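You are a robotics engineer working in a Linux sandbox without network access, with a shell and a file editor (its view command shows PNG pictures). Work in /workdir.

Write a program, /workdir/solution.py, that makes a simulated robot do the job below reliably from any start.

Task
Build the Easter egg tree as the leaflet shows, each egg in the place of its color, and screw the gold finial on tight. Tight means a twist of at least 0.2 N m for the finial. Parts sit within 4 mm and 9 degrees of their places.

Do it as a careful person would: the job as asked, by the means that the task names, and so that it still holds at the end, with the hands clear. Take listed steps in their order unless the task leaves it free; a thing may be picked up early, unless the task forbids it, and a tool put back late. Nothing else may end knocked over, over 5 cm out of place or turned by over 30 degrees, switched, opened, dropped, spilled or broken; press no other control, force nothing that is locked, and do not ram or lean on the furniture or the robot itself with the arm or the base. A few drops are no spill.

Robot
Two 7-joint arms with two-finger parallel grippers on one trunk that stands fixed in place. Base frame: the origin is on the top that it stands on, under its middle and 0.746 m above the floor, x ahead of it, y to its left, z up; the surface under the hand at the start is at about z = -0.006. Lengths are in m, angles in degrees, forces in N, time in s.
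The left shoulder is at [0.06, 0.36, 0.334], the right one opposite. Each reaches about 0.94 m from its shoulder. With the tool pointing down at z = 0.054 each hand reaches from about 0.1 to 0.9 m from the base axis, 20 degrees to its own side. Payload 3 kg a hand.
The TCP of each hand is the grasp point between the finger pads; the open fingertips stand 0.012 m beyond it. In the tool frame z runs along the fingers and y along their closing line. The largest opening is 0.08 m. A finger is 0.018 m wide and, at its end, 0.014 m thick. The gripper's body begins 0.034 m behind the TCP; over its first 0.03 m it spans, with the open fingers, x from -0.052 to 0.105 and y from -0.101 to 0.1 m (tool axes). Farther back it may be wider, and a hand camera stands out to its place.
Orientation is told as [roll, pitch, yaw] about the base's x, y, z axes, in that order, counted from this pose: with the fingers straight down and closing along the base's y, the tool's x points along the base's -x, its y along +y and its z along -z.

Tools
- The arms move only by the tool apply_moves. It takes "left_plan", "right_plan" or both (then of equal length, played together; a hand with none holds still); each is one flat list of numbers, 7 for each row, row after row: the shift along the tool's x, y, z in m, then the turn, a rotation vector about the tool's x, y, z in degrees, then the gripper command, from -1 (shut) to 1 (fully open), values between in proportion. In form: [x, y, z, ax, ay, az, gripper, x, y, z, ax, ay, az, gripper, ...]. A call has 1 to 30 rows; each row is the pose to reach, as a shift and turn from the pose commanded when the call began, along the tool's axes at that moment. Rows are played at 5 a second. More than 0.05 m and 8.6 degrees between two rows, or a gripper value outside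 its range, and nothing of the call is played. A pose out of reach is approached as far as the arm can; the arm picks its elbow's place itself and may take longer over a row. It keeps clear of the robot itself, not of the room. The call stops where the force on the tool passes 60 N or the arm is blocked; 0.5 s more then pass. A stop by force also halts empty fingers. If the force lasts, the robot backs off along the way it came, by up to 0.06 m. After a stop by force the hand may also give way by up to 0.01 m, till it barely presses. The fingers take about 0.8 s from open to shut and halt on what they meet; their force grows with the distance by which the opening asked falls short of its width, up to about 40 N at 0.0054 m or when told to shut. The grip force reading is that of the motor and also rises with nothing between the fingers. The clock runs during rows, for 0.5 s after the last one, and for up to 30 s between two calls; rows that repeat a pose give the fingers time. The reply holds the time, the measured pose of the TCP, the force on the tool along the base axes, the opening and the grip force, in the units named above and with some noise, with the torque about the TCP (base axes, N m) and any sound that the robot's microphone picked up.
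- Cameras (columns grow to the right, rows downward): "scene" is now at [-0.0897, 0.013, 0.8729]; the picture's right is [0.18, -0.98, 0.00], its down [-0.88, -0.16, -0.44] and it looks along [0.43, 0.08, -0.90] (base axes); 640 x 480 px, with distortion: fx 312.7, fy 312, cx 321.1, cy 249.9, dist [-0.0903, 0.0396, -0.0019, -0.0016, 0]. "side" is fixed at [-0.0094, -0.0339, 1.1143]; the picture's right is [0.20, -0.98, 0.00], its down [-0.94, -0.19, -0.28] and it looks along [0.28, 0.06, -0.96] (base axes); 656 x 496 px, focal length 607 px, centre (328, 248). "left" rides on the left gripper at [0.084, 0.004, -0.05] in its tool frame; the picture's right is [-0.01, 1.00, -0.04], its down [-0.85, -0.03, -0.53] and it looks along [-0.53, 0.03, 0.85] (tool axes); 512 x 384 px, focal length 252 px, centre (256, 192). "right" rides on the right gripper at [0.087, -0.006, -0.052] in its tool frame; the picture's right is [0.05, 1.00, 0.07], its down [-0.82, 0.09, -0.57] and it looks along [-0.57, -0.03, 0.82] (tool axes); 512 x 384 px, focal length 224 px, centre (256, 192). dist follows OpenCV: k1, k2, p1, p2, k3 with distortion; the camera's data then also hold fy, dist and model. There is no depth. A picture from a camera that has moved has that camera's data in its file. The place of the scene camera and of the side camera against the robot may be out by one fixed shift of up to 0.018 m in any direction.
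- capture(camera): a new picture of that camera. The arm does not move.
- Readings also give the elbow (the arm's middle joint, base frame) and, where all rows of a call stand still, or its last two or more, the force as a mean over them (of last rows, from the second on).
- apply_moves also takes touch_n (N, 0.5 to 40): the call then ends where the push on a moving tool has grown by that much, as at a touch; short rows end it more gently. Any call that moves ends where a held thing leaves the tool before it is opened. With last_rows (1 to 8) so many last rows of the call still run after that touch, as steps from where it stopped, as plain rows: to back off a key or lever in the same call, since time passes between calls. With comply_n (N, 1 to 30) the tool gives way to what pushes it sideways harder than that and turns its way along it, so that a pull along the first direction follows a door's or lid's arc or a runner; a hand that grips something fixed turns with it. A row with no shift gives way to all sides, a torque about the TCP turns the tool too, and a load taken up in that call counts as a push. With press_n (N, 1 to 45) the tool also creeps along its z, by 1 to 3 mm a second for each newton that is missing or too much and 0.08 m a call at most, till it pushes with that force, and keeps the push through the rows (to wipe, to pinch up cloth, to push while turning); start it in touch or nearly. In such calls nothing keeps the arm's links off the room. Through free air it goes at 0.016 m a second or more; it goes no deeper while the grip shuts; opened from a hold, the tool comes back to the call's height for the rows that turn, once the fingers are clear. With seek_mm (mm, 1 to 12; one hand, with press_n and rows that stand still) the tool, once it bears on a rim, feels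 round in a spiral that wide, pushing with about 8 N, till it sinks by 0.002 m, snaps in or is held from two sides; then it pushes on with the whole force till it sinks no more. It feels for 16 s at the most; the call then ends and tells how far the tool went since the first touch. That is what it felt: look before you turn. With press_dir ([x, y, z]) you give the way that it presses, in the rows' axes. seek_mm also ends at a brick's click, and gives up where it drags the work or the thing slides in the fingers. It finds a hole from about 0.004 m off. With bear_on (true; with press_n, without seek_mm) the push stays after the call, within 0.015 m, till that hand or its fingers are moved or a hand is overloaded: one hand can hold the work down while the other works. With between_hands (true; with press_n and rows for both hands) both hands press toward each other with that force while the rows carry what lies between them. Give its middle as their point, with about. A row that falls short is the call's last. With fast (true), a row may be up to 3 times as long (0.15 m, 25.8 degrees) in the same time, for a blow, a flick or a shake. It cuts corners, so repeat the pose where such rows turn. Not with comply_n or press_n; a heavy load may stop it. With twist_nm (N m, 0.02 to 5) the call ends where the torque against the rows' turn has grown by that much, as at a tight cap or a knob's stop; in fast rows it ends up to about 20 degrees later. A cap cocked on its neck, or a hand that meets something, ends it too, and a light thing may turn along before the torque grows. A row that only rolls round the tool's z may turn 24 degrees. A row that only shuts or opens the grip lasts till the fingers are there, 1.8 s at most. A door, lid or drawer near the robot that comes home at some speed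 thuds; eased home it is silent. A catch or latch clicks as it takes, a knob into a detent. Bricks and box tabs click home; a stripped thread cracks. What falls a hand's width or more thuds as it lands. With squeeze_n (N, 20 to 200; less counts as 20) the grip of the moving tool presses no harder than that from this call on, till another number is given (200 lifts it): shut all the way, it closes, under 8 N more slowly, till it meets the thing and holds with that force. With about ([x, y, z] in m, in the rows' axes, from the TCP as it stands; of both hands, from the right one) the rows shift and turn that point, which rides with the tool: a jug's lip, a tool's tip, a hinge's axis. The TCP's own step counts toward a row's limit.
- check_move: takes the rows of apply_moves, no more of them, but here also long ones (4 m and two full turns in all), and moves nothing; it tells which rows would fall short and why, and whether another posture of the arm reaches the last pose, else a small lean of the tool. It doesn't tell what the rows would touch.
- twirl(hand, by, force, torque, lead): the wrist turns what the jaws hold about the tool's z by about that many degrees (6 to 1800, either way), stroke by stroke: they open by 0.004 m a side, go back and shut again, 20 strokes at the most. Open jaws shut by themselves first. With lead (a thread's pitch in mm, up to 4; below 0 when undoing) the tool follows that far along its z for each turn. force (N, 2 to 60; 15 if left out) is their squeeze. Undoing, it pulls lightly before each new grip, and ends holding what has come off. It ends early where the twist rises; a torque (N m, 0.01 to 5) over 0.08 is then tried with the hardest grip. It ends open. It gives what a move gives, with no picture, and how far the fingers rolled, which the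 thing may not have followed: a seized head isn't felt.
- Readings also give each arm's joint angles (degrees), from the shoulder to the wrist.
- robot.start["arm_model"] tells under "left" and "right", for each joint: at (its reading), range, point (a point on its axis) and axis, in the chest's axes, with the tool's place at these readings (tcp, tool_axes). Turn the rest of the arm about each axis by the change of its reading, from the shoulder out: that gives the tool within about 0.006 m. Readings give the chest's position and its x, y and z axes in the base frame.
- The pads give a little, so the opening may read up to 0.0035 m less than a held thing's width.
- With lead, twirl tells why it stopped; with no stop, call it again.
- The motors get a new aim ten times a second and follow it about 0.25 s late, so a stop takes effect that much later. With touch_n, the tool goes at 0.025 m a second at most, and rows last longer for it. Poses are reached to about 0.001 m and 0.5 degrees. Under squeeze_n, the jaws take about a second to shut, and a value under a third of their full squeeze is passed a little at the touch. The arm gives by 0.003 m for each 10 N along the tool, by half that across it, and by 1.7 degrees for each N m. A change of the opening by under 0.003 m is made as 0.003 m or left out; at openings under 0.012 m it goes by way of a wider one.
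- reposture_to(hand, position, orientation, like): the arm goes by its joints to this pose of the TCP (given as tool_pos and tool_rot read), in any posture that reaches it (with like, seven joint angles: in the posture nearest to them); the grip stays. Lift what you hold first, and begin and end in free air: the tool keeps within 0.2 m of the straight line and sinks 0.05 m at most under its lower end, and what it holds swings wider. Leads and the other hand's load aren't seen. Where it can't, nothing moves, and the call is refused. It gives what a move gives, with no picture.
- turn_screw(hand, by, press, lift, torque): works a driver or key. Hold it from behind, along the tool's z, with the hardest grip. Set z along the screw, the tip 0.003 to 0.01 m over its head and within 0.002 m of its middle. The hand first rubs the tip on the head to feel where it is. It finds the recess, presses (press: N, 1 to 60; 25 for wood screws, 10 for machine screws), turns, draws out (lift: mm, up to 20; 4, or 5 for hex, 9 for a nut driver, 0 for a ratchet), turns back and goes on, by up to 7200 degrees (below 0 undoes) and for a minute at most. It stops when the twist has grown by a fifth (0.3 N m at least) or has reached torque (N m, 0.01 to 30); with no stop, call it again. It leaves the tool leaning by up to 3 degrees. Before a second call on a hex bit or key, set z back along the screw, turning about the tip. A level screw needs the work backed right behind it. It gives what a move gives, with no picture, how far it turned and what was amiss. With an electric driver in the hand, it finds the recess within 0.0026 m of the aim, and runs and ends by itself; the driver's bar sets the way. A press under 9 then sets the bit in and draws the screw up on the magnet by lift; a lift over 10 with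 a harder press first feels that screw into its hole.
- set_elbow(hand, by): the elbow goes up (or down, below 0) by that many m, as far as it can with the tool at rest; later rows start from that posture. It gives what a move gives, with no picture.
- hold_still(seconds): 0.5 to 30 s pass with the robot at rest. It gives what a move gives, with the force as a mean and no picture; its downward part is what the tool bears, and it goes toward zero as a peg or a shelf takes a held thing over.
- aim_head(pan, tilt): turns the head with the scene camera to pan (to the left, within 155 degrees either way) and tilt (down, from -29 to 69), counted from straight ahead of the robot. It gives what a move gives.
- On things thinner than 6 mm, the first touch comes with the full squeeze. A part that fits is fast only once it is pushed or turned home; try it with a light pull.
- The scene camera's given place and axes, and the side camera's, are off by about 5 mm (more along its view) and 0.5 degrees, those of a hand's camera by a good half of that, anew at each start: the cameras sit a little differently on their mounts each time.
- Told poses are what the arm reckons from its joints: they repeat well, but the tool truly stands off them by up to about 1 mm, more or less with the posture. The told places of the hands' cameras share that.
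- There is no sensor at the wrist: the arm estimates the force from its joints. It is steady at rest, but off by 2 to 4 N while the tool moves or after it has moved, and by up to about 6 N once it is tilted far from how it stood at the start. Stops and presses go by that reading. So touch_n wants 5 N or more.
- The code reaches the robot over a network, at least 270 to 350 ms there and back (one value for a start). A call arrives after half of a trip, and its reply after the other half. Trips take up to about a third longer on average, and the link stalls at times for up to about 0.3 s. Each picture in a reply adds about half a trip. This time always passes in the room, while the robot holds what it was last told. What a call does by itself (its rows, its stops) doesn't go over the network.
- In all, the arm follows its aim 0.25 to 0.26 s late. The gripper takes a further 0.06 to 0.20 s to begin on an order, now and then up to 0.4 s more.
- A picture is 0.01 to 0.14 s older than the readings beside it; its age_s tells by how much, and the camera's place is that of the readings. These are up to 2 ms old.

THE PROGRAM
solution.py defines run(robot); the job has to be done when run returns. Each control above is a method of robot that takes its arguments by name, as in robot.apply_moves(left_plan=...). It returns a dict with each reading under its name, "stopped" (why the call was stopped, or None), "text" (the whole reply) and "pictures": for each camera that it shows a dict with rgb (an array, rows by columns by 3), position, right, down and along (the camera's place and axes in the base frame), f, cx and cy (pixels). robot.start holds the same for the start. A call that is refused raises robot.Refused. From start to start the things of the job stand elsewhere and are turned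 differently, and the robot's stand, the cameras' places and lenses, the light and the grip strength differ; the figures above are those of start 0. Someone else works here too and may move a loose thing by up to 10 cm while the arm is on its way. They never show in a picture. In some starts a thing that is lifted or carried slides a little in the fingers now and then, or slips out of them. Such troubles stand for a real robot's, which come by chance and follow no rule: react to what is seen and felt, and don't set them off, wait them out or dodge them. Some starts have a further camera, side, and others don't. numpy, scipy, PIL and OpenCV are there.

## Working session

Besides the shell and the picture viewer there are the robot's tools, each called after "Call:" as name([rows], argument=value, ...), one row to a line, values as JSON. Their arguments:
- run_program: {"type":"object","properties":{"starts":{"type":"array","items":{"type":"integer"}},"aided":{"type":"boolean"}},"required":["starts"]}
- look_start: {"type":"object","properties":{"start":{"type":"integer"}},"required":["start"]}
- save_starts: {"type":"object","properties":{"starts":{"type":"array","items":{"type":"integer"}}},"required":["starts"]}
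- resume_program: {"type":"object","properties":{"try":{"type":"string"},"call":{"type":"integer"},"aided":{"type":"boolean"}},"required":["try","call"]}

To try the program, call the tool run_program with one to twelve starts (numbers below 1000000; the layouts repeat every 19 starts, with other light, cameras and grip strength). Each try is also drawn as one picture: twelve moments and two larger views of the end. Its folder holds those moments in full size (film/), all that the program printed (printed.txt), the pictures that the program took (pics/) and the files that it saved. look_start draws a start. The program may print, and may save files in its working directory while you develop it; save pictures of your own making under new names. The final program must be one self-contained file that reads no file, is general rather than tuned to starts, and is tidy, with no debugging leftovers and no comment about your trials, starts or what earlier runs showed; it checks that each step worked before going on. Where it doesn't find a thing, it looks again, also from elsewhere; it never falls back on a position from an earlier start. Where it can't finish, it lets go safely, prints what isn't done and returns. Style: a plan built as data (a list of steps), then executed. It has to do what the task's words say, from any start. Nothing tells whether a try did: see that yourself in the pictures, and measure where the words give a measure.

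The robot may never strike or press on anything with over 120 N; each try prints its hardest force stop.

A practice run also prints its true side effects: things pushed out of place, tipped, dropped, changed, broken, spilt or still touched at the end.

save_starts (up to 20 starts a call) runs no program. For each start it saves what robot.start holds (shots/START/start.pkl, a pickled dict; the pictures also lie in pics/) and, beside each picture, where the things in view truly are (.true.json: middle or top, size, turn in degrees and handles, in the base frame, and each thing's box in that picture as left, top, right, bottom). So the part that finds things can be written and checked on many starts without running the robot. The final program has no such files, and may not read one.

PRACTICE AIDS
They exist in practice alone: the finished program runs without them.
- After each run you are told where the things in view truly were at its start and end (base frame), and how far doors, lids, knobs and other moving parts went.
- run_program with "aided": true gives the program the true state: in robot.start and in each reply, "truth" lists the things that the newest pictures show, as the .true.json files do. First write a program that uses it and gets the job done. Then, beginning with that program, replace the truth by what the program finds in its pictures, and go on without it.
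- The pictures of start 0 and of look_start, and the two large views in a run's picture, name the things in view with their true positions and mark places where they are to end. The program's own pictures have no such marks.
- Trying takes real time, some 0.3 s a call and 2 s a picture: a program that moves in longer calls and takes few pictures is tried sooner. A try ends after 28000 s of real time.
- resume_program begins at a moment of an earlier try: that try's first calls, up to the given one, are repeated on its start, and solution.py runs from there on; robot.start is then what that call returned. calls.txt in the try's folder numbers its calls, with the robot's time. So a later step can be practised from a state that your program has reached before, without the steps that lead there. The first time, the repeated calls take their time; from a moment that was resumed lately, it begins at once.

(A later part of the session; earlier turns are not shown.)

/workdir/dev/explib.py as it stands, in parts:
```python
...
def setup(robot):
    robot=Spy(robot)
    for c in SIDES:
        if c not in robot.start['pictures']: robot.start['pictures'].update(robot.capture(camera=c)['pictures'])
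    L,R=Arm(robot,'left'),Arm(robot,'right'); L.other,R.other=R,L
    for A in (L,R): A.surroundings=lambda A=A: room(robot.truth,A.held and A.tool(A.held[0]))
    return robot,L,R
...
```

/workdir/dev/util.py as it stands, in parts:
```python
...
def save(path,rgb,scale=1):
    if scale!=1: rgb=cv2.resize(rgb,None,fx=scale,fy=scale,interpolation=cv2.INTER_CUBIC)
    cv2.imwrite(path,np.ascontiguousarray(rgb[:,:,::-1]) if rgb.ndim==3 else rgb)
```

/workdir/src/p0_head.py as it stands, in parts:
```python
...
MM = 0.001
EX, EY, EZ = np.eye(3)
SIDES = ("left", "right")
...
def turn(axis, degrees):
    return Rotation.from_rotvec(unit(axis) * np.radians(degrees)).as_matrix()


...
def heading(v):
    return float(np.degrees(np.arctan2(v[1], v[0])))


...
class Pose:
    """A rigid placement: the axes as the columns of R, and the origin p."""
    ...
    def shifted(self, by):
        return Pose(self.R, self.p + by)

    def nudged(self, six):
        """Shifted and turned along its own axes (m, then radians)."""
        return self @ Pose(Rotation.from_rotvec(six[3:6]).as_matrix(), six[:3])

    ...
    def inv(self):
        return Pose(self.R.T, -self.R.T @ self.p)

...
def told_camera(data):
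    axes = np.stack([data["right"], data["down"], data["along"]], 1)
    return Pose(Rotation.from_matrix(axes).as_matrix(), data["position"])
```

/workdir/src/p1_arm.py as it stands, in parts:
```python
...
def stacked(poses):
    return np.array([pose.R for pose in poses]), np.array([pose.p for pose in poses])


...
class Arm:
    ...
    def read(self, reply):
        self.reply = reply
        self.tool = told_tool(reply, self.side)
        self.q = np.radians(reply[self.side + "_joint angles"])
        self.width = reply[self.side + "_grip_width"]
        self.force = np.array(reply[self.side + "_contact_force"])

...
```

View /workdir/view/a.png

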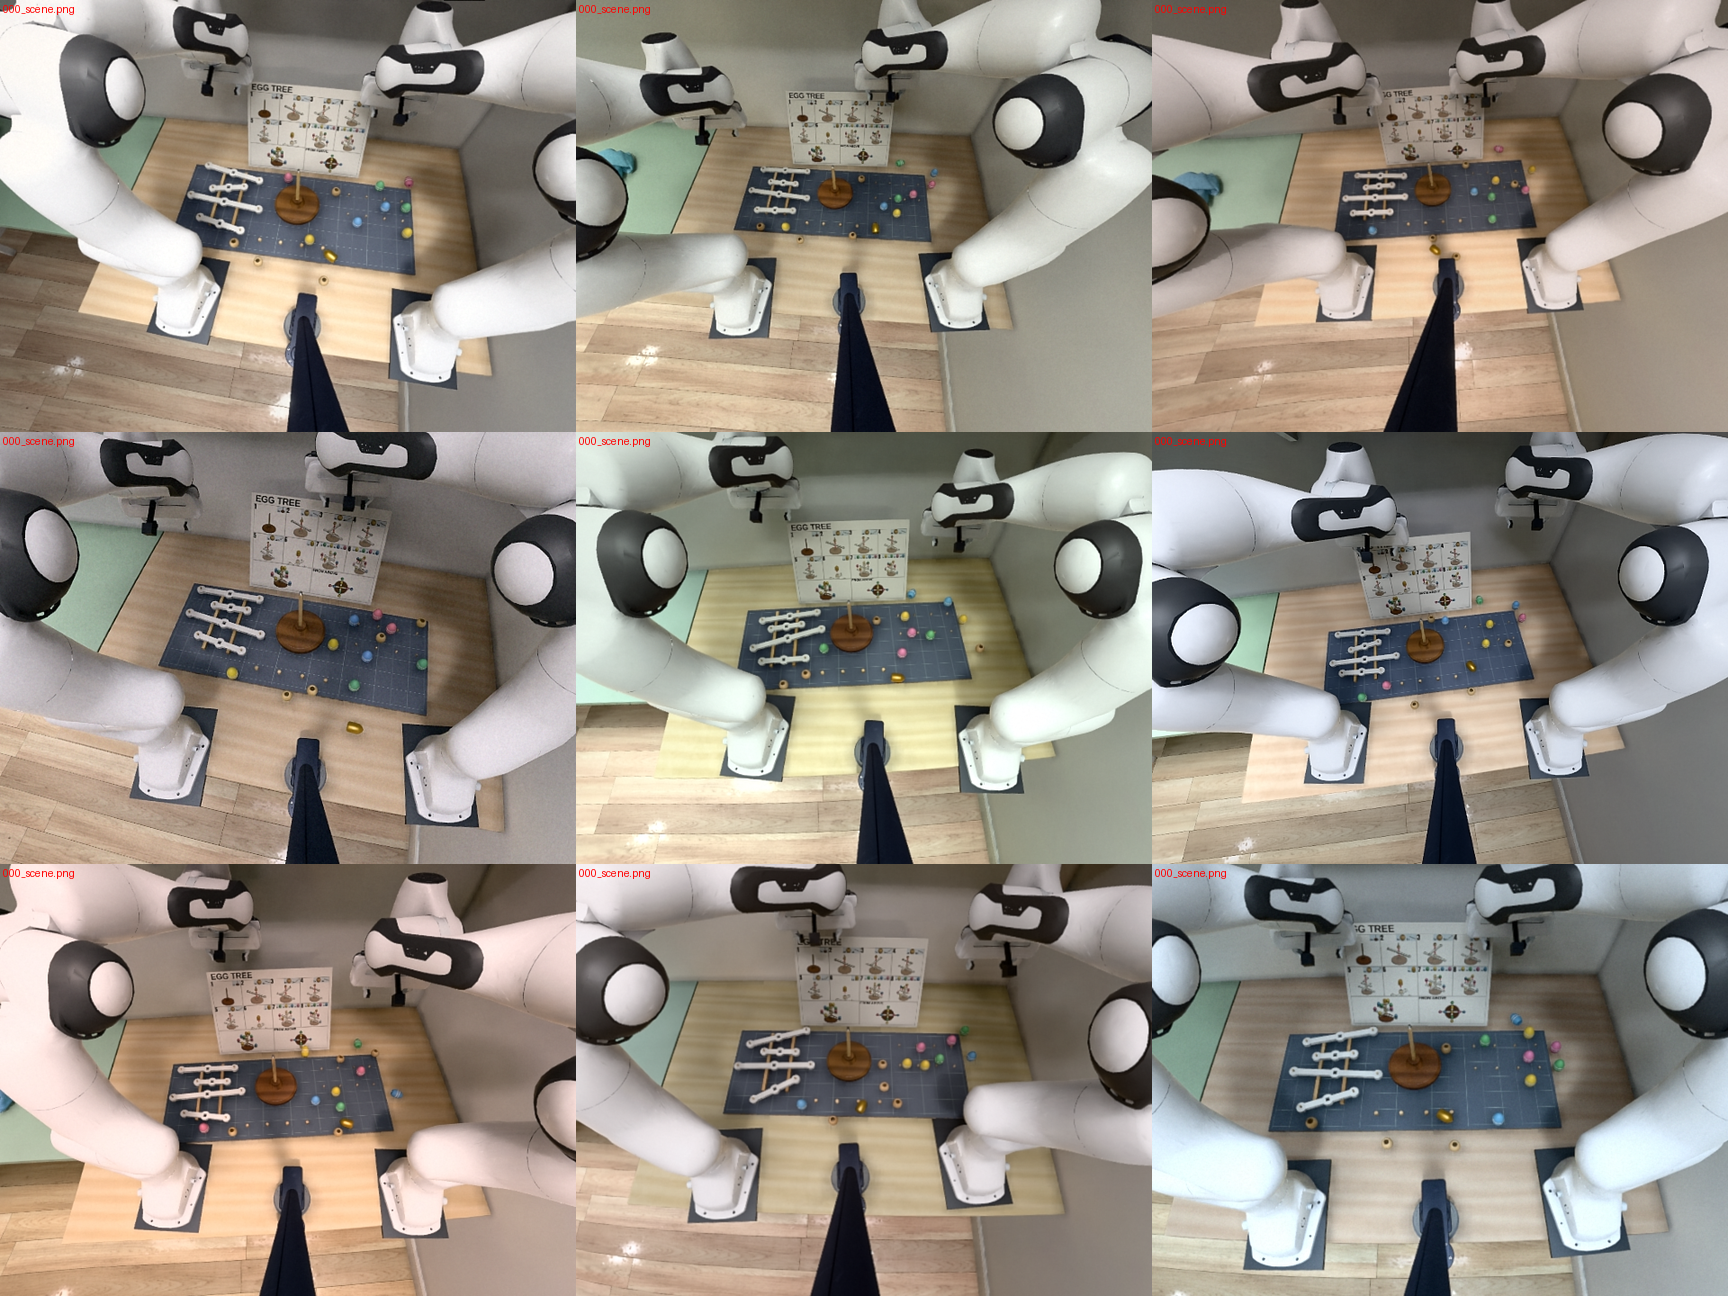

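```bash
cd /workdir && python - <<'E'
import json,glob,pickle
for s in range(9):
    D={}
    for f in glob.glob(f'shots/{s}/pics/*.true.json'):
        j=json.load(open(f)); j=j if isinstance(j,list) else j.get('things',j)
        for t in j: D.setdefault(t['name'],t)
    print(s,{k.replace(' branch','').replace(' peg egg',''):[round(x*1000) for x in v['size']] for k,v in sorted(D.items()) if 'blue' not in k and 'green' not in k and 'yellow' not in k})
    print('   ',[(k,v['centre'],v['yaw']) for k,v in D.items() if not any(w in k for w in ('branch','egg','bead'))])
    st=pickle.load(open(f'shots/{s}/start.pkl','rb')); print('   ',st['left_tool_pos'],st['right_tool_pos'],st['head pan, tilt'],{k:(v['rgb'].shape[:2],round(v['f']),'dist' in v) for k,v in st['pictures'].items()})
E
```

```text
0 {'long': [234, 31, 20], 'longest': [279, 31, 20], 'pink': [32, 32, 44], 'short': [179, 31, 20], 'shortest': [139, 31, 20], 'spacer bead': [30, 29, 28]}
    []
    [0.6006, 0.3519, 0.2934] [0.5773, -0.1589, 0.2931] [10.4, 63.9] {'scene': ((480, 640), 313, True), 'right': ((384, 512), 224, False), 'left': ((384, 512), 252, False), 'side': ((496, 656), 607, False)}
1 {'long': [217, 29, 19], 'longest': [259, 29, 19], 'pink': [29, 29, 41], 'short': [166, 29, 19], 'shortest': [129, 29, 19], 'spacer bead': [28, 27, 26]}
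    []
    [0.4781, 0.3953, 0.2998] [0.6106, -0.1381, 0.3212] [-1.3, 62.1] {'scene': ((480, 640), 268, True), 'right': ((384, 512), 240, False), 'left': ((384, 512), 233, False), 'side': ((496, 656), 493, False)}
2 {'long': [221, 29, 19], 'longest': [264, 29, 19], 'pink': [30, 30, 41], 'short': [169, 29, 19], 'shortest': [131, 29, 19], 'spacer bead': [29, 27, 26]}
    []
    [0.4689, 0.2589, 0.3466] [0.5478, -0.1339, 0.3077] [-3.1, 64.5] {'scene': ((480, 640), 266, True), 'right': ((384, 512), 206, False), 'left': ((384, 512), 242, False), 'side': ((496, 656), 635, False)}
3 {'long': [231, 31, 20], 'longest': [275, 31, 20], 'pink': [31, 31, 43], 'short': [177, 31, 20], 'shortest': [137, 31, 20], 'spacer bead': [30, 29, 28]}
    []
    [0.5496, 0.4018, 0.3028] [0.6014, -0.0489, 0.3538] [4.6, 63.9] {'scene': ((480, 640), 352, True), 'right': ((384, 512), 206, False), 'left': ((384, 512), 222, False), 'side': ((496, 656), 584, False)}
4 {'long': [231, 30, 20], 'longest': [275, 30, 20], 'pink': [31, 31, 43], 'short': [177, 30, 20], 'shortest': [137, 30, 20], 'spacer bead': [30, 29, 28]}
    []
    [0.5972, 0.3349, 0.3524] [0.6131, -0.2149, 0.2613] [2.9, 61.8] {'scene': ((480, 640), 304, True), 'right': ((384, 512), 220, False), 'left': ((384, 512), 235, False), 'side': ((496, 656), 480, False)}
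5 {'long': [218, 29, 19], 'longest': [260, 29, 19], 'pink': [30, 30, 41], 'short': [167, 29, 19], 'shortest': [129, 29, 19], 'spacer bead': [28, 27, 26]}
    []
    [0.5235, 0.1946, 0.3358] [0.6143, -0.2601, 0.3577] [-1.2, 63.5] {'scene': ((480, 640), 284, True), 'right': ((384, 512), 218, False), 'left': ((384, 512), 205, False), 'side': ((496, 656), 534, False)}
6 {'long': [220, 29, 19], 'longest': [262, 29, 19], 'pink': [30, 30, 41], 'short': [168, 29, 19], 'shortest': [130, 29, 19], 'spacer bead': [29, 27, 26]}
    []
    [0.6457, 0.2094, 0.3342] [0.4792, -0.2347, 0.3513] [1.9, 60.6] {'scene': ((480, 640), 309, True), 'right': ((384, 512), 236, False), 'left': ((384, 512), 223, False), 'side': ((496, 656), 613, False)}
7 {'long': [223, 29, 19], 'longest': [266, 29, 19], 'pink': [30, 30, 42], 'short': [171, 29, 19], 'shortest': [133, 29, 19], 'spacer bead': [29, 28, 27]}
    []
    [0.5713, 0.0549, 0.3401] [0.4755, -0.3934, 0.3167] [-3.7, 64.0] {'scene': ((480, 640), 323, True), 'right': ((384, 512), 240, False), 'left': ((384, 512), 221, False), 'side': ((496, 656), 668, False)}
8 {'long': [225, 30, 19], 'longest': [268, 30, 19], 'pink': [31, 31, 42], 'short': [172, 30, 19], 'shortest': [134, 30, 19], 'spacer bead': [29, 28, 27]}
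    []
    [0.6199, 0.2639, 0.2491] [0.5876, -0.2009, 0.2847] [-3.0, 62.2] {'scene': ((480, 640), 389, True), 'right': ((384, 512), 223, False), 'left': ((384, 512), 238, False), 'side': ((496, 656), 542, False)}
```

```bash
cd /workdir && python - <<'E'
import pickle
for s in range(9):
    st=pickle.load(open(f'shots/{s}/start.pkl','rb')); p=st['pictures']['scene']; print({k:v for k,v in p.items() if k in('model','dist','fy','f','age_s')})
print(st.keys())
E
cat > view/t.py <<'E'
from dev.cal0 import *
import cv2
ims=[cv2.resize(pics[i].rgb[::-1,::-1],None,fx=1.1,fy=1.1) for i in (9,12,19,29,38,40,42,43,45)]
save('view/a.png',np.vstack([np.hstack(ims[k:k+3]) for k in (0,3,6)]))
E
PYTHONPATH=. python view/t.py
```

```text
{'f': 312.7, 'fy': 312.0, 'dist': array([-0.0903,  0.0396, -0.0019, -0.0016,  0.    ]), 'model': 'radial', 'age_s': 0.025}
{'f': 267.9, 'fy': 267.8, 'dist': array([-0.0408,  0.0207, -0.0017, -0.0008,  0.    ]), 'model': 'radial', 'age_s': 0.027}
{'f': 265.7, 'fy': 265.9, 'dist': array([-0.0729,  0.038 , -0.0002,  0.0025,  0.    ]), 'model': 'radial', 'age_s': 0.051}
{'f': 352.2, 'fy': 352.5, 'dist': array([-0.1099,  0.0309,  0.0011, -0.0007,  0.    ]), 'model': 'radial', 'age_s': 0.019}
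{'f': 304.1, 'fy': 303.6, 'dist': array([-0.0988,  0.0202, -0.0005, -0.0001,  0.    ]), 'model': 'radial', 'age_s': 0.117}
{'f': 284.4, 'fy': 283.5, 'dist': array([-0.0611,  0.0122, -0.    , -0.0012,  0.    ]), 'model': 'radial', 'age_s': 0.042}
{'f': 309.0, 'fy': 308.4, 'dist': array([-0.0926,  0.0405, -0.001 , -0.0019,  0.    ]), 'model': 'radial', 'age_s': 0.04}
{'f': 323.0, 'fy': 323.6, 'dist': array([-0.057 , -0.008 ,  0.0005, -0.0008,  0.    ]), 'model': 'radial', 'age_s': 0.031}
{'f': 389.0, 'fy': 388.8, 'dist': array([-0.1002,  0.0098, -0.0025,  0.001 ,  0.    ]), 'model': 'radial', 'age_s': 0.032}
dict_keys(['stopped', 'text', 't', 'left_tool_pos', 'left_tool_rot', 'left_contact_force', 'left_wrist_torque', 'left_grip_width', 'left_grasp_force', 'left_joint angles', 'left_elbow', 'right_tool_pos', 'right_tool_rot', 'right_contact_force', 'right_wrist_torque', 'right_grip_width', 'right_grasp_force', 'right_joint angles', 'right_elbow', 'chest position', 'chest axes', 'head pan, tilt', 'pictures', 'arm_model'])Traceback (most recent call last):
  File "/workdir/view/t.py", line 1, in <module>
    from dev.cal0 import *
  File "/workdir/dev/cal0.py", line 2, in <module>
    exec(open('/workdir/src/p0_head.py').read())
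    ~~~~^^^^^^^^^^^^^^^^^^^^^^^^^^^^^^^^^^^^^^^^
  File "<string>", line 5, in <module>
ModuleNotFoundError: No module named 'cv2'
```

View /workdir/view/a.png

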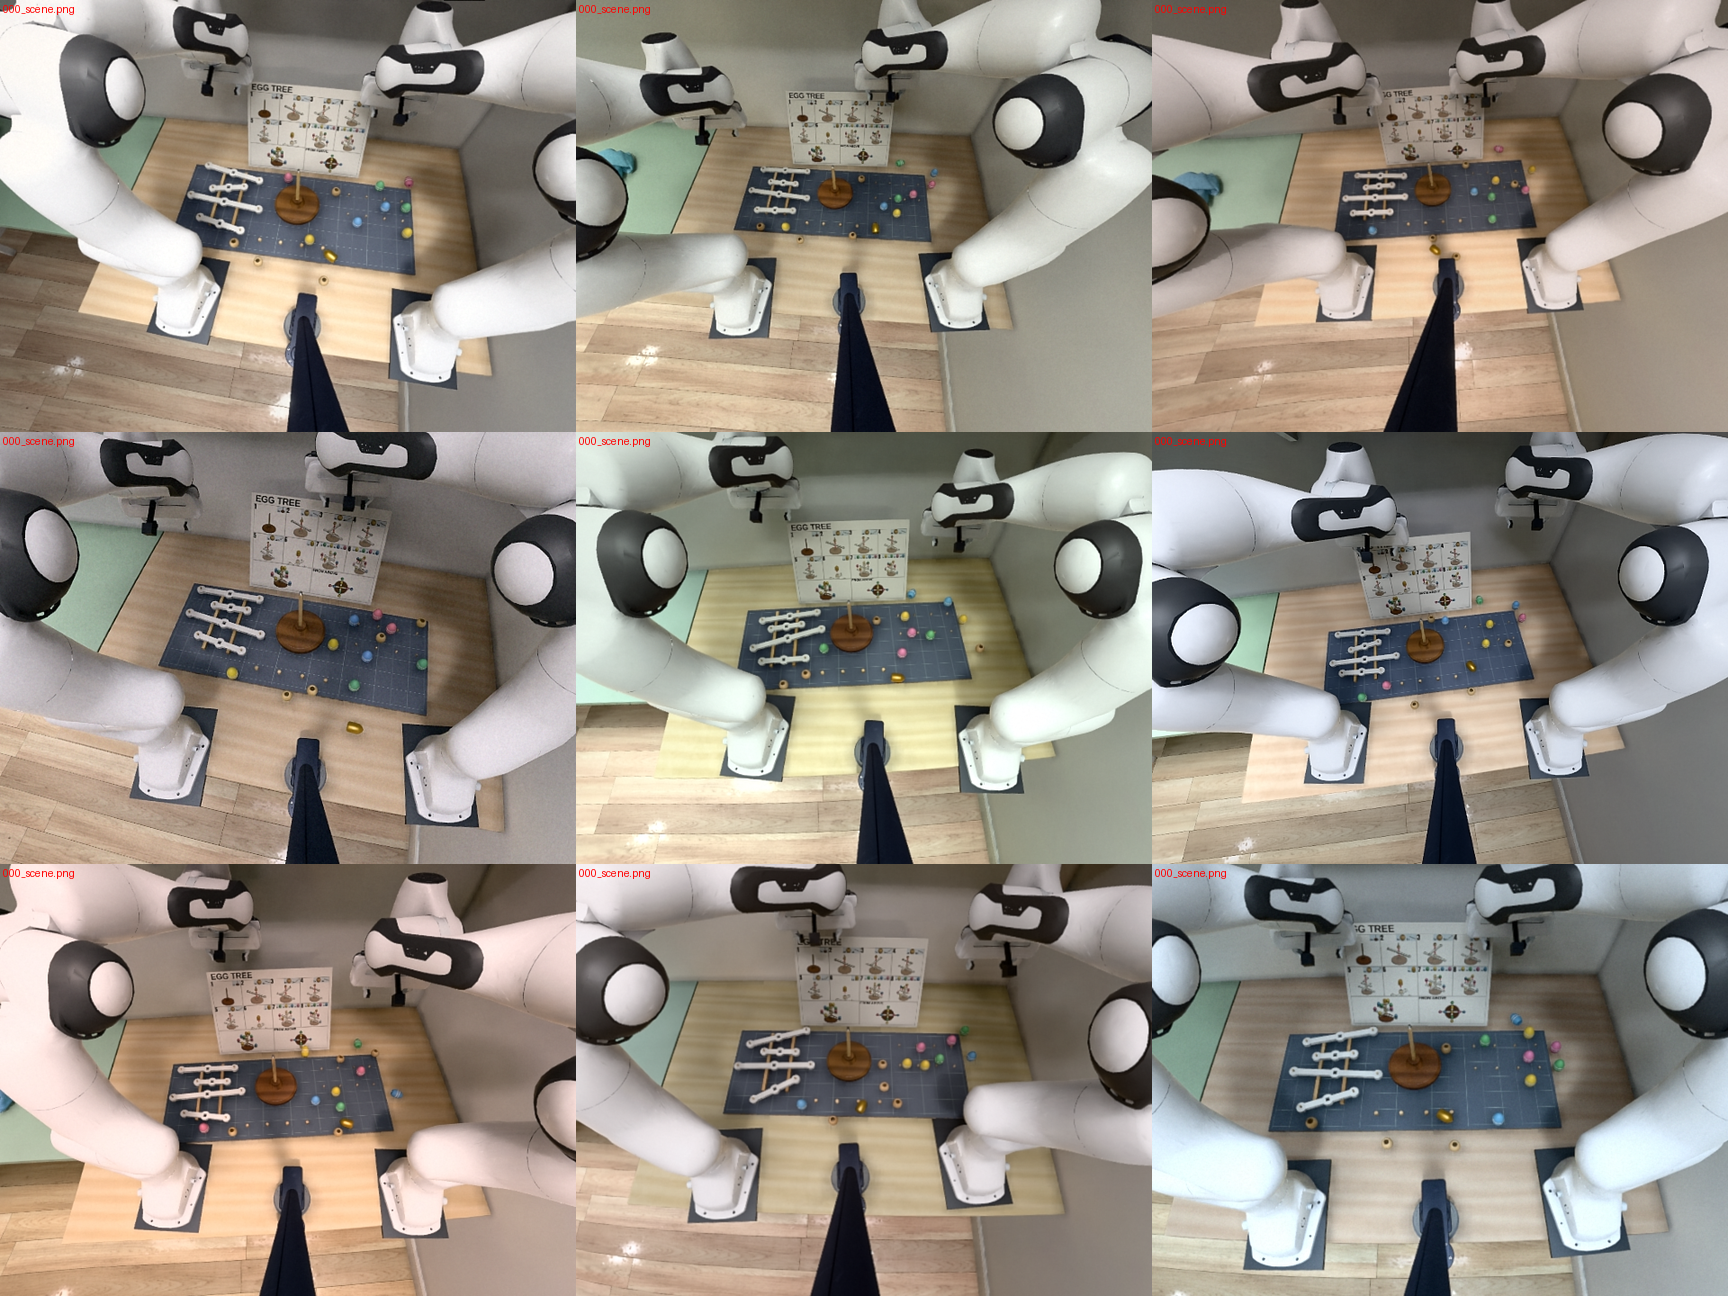

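```bash
cd /workdir && echo $PYTHONPATH && python - < view/t.py
```

```text
(no output)
```

View /workdir/view/a.png

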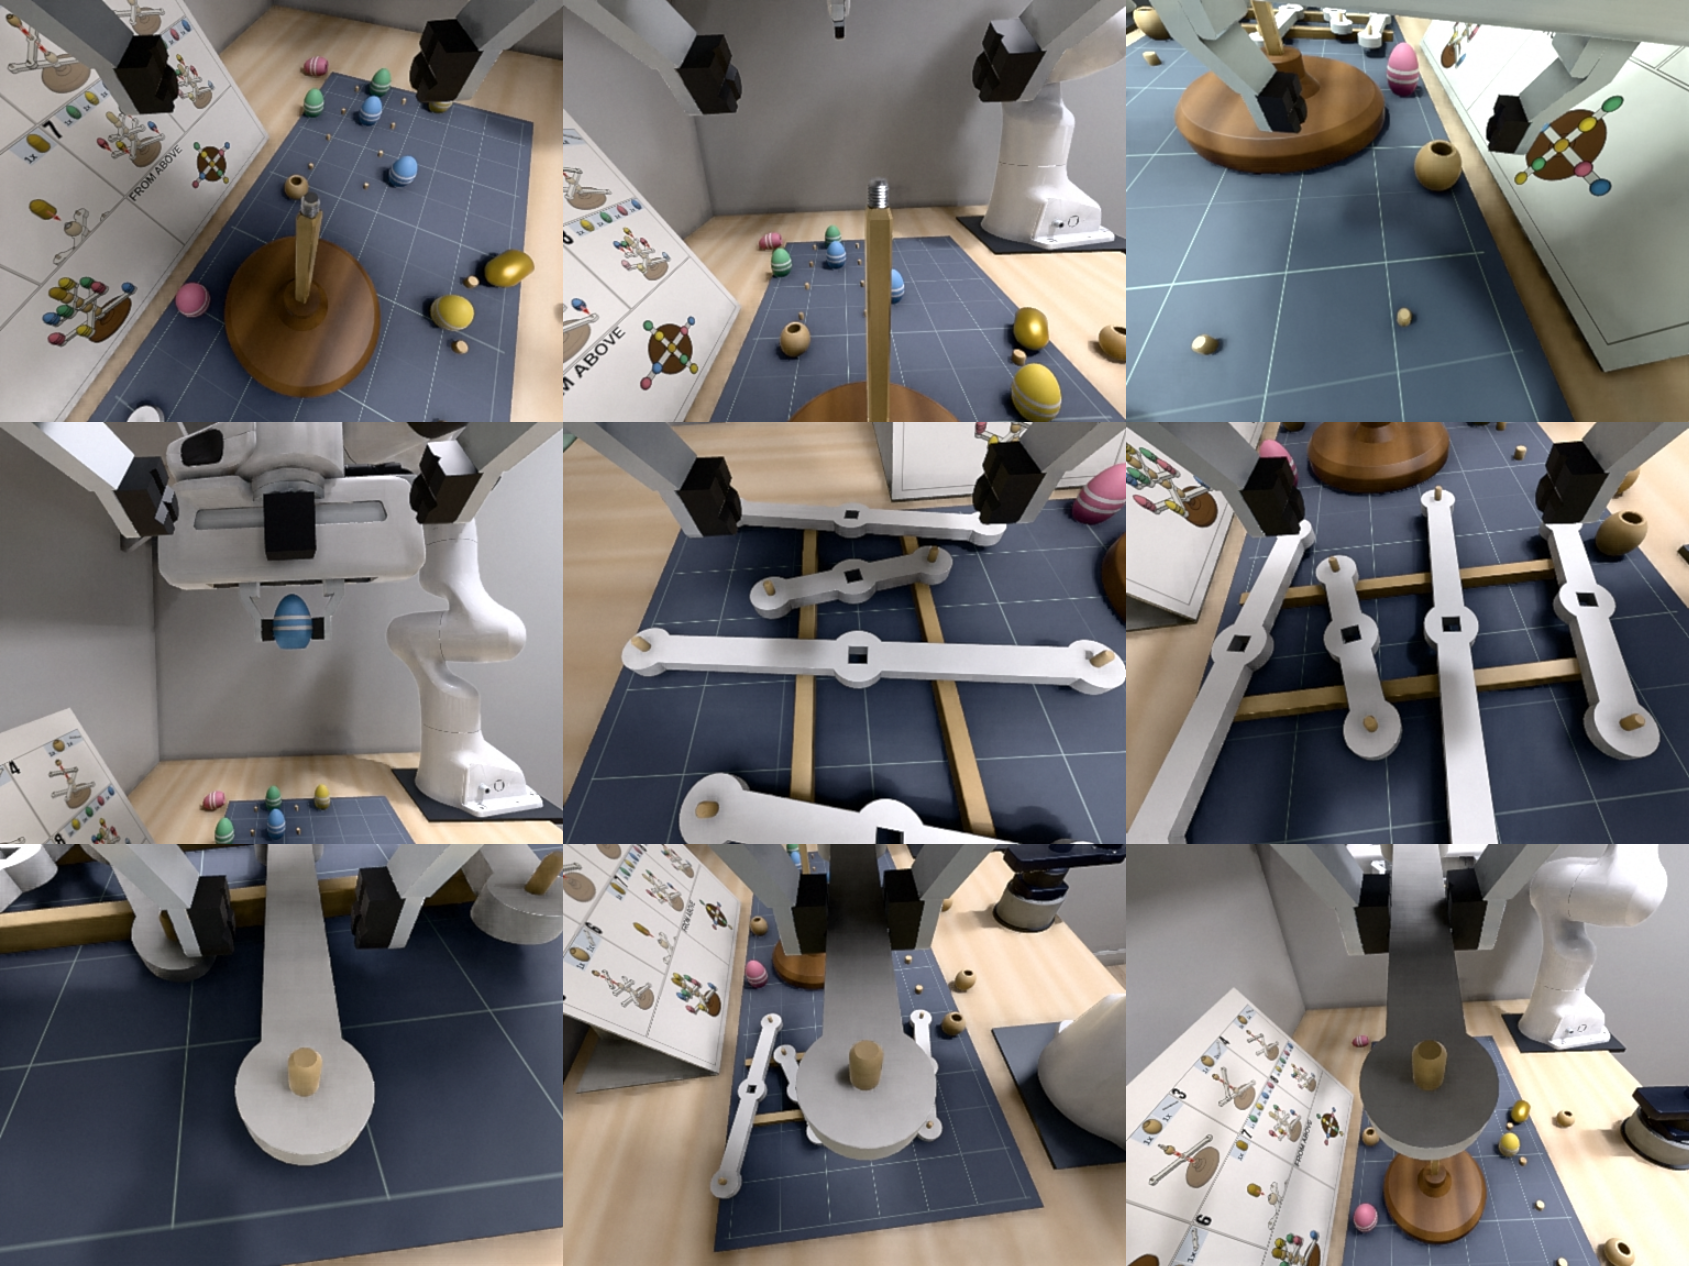

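```bash
cd /workdir && cat > src/p2_picture.py <<'E'

# ---------------------------------------------------------------- pictures

class Picture:
    """A picture as from a pinhole camera, with that camera's place."""

    def __init__(self, data, pose, name):
        self.pose, self.name, self.f = pose, name, data["f"]
        self.centre = np.array([data["cx"], data["cy"]]) - 0.5
        self.rgb = np.asarray(data["rgb"], np.float32)
        if np.any(data.get("dist", 0)):
            lens, pinhole = (np.array([[self.f, 0, self.centre[0]], [0, fy, self.centre[1]], [0, 0, 1]])
                             for fy in (data["fy"], self.f))
            self.rgb = cv2.undistort(self.rgb, lens, np.array(data["dist"]), None, pinhole)
        self.white = np.full(3, 255.0)
        self.open = np.zeros(self.rgb.shape[:2], np.uint8)
        self.open[3:-3, 3:-3] = 1

    def project(self, points):
        local = self.pose.local(points)
        return self.centre + self.f * local[..., :2] / np.maximum(local[..., 2:], 1e-4)

    def cover(self, corners):
        """Marks what lies behind a convex body as not seen."""
        hull = cv2.convexHull(np.clip(self.project(corners), -9999, 9999).round().astype(np.int32))
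        cv2.fillConvexPoly(self.open, hull, 0)
        cv2.polylines(self.open, [hull], True, 0, 5)

    def sample(self, uv):
        return resample(self.rgb, uv, cv2.INTER_LINEAR, cv2.BORDER_REPLICATE)

    def sees(self, uv):
        return resample(self.open, uv, cv2.INTER_NEAREST, cv2.BORDER_CONSTANT) > 0


def resample(image, uv, kind, border):
    shape = uv.shape[:-1] + image.shape[2:]
    if not uv.size:
        return np.zeros(shape, image.dtype)
    grid = np.clip(uv, -9999, 9999).astype(np.float32).reshape(-1, uv.shape[-2] if uv.ndim > 1 else 1, 2)
    return cv2.remap(image, grid, None, kind, borderMode=border).reshape(shape)


def lattice(pose, low, high, cell):
    """Points in a pose's x-y plane; the first index runs along x."""
    x, y = np.meshgrid(np.arange(low[0], high[0], cell), np.arange(low[1], high[1], cell), indexing="ij")
    return pose(np.stack([x, y, np.zeros_like(x)], -1))


def blend(pictures, points):
    """The median colour of each point over the pictures, white being 1, and how many of them see it."""
    layers = []
    for picture in pictures:
        uv = picture.project(points)
        layers.append(np.where(picture.sees(uv)[..., None], picture.sample(uv) / picture.white, 9).astype(np.float32))
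    layers = np.sort(layers, axis=0)
    count = (layers[..., :1] < 9).sum(0, keepdims=True)
    middle = sum(np.take_along_axis(layers, np.maximum(k, 0) // 2, 0)[0] for k in (count - 1, count)) / 2
    return middle * (count[0] > 0), count[0, ..., 0]


def locate_mat(picture, size):
    """The place of the blue mat in a picture from far above, and its contrast against the table."""
    cell, band, best = 4 * MM, 8, (-1, None)
    for yaw in np.arange(-30, 30.1, 1.0):
        points = lattice(Pose(turn(EZ, yaw)), (0, -0.8), (0.85, 0.8), cell)
        red, _, blue = np.moveaxis(picture.sample(picture.project(points)), -1, 0)
        blueness = np.clip((blue - red) / (blue + red + 20), -0.15, 0.15)
        for scale in (0.94, 0.97, 1.0, 1.03, 1.06):
            inner = np.round(size[::-1] * scale / cell / 2).astype(int) * 2 + 1
            sizes = [inner + extra for extra in (-2 * band, 0, 2 * band)]
            sums = [cv2.boxFilter(blueness, -1, tuple(s.tolist()), normalize=False) for s in sizes]
            areas = np.diff([s.prod() for s in sizes])
            contrast = (sums[1] - sums[0]) / areas[0] - (sums[2] - sums[1]) / areas[1]
            at = np.unravel_index(np.argmax(contrast), contrast.shape)
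            if contrast[at] > best[0]:
                best = contrast[at], Pose(turn(EZ, yaw), points[at])
    return best[::-1]


def track_print(pictures, sheet, size):
    """Finds the same printed details in several pictures of a sheet: (picture, detail, line of sight) rows."""
    points = lattice(sheet, (-size[0] / 2, 0), (size[0] / 2, size[1]), MM)
    sift, features = cv2.SIFT_create(900), []
    for picture in pictures:
        uv = picture.project(points)
        flat = picture.sample(uv).mean(-1)
        flat = np.clip(flat * 220 / (np.percentile(flat, 80) + 1), 0, 255).astype(np.uint8)
        spots, looks = sift.detectAndCompute(flat, picture.sees(uv).astype(np.uint8))
        features.append((np.array([spot.pt for spot in spots]).reshape(-1, 2), looks))
    main = int(np.argmax([len(places) for places, _ in features]))
    rows = []
    for k, (places, looks) in enumerate(features):
        pairs = cv2.BFMatcher().knnMatch(looks, features[main][1], k=2) if len(places) > 20 else []
        pairs = np.array([(a.queryIdx, a.trainIdx) for a, b in pairs if a.distance < 0.8 * b.distance])
        if len(pairs) < 20:
            continue
        agree = cv2.findHomography(places[pairs[:, 0]], features[main][0][pairs[:, 1]], cv2.RANSAC, 1.2)[1].ravel() > 0
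        if agree.sum() >= 20:
            found = places[pairs[agree, 0], ::-1] * MM - [size[0] / 2, 0]
            sights = pictures[k].pose.local(sheet(np.c_[found, np.zeros(len(found))]))
            rows.append(np.c_[np.full(len(found), k), pairs[agree, 1], sights])
    return np.vstack([np.zeros((0, 5)), *rows])


def calibrate(pictures, sheet, size):
    """How the hand cameras truly sit, from pictures of a flat printed sheet.

    Gives each camera's correction, the doubt that is left in it, and the sheet's true plane."""
    rows = track_print(pictures, sheet, size)
    view, detail = rows[:, :2].astype(int).T
    count = np.bincount(detail)

    def unpack(x):
        return dict(zip(SIDES, x[:12].reshape(2, 6))), sheet.nudged([0, 0, *x[12:], 0])

    def scatter(x):
        corrections, plane = unpack(x)
        R, p = stacked([plane.inv @ picture.pose.nudged(corrections[picture.name]) for picture in pictures])
        sights = np.einsum("nij,nj->ni", R[view], rows[:, 2:])
        hits = p[view, :2] - sights[:, :2] * (p[view, 2:] / sights[:, 2:])
        misses = [hit - np.bincount(detail, hit)[detail] / count[detail] for hit in hits.T]
        return np.r_[np.concatenate(misses) / (0.4 * MM), x / np.repeat([0.006, 0.012, 0.006, 0.012, 0.2], 3)]

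    solved = least_squares(scatter, np.zeros(15), loss="soft_l1", x_scale=MM)
    doubts = np.sqrt(np.diag(np.linalg.inv(solved.jac.T @ solved.jac)))
    corrections, plane = unpack(solved.x)
    return corrections, {side: doubt[:3].max() for side, doubt in unpack(doubts)[0].items()}, plane

E
python - <<'E'
import pickle,time
for f in ('src/p0_head.py','src/p1_arm.py','src/p2_picture.py'): exec(open(f).read())
from dev.util import save
ims=[]
for s in range(9):
    st=pickle.load(open(f'shots/{s}/start.pkl','rb')); d=st['pictures']['scene']; p=Picture(d,told_camera(d),'scene'); t=time.time()
    m,c=locate_mat(p,np.array([0.318,0.785])); print(s,m.p.round(3),round(heading(m.x),1),round(float(c),3),round(time.time()-t,2))
    g=lattice(m.shifted(-0.008*EZ),(-0.6,-0.75),(0.5,0.75),0.003); im=np.ascontiguousarray(p.sample(p.project(g)).astype(np.uint8))
    f=lambda x,y:(int((y+.75)/.003),int((x+.6)/.003))
    cv2.rectangle(im,f(-.159,-.392),f(.159,.392),(255,0,0)); cv2.rectangle(im,f(-.55,-.62),f(.405,.56),(255,0,0)); cv2.line(im,f(.187,-.21),f(.187,.21),(255,0,0)); ims.append(im[::-1,::-1])
save('view/a.png',np.vstack([np.hstack(ims[k:k+3]) for k in (0,3,6)]))
E
```

```text
0 [0.378 0.069 0.   ] 2.0 0.169 0.56
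1 [0.397 0.038 0.   ] -5.0 0.188 0.56
2 [0.355 0.042 0.   ] 1.0 0.152 0.57
3 [0.397 0.052 0.   ] -7.0 0.197 0.59
4 [0.377 0.084 0.   ] 6.0 0.179 0.55
5 [0.336 0.057 0.   ] 7.0 0.195 0.57
6 [0.363 0.072 0.   ] 5.0 0.132 0.56
7 [ 0.341 -0.002  0.   ] -5.0 0.155 0.61
8 [0.383 0.048 0.   ] -3.0 0.167 0.59
```

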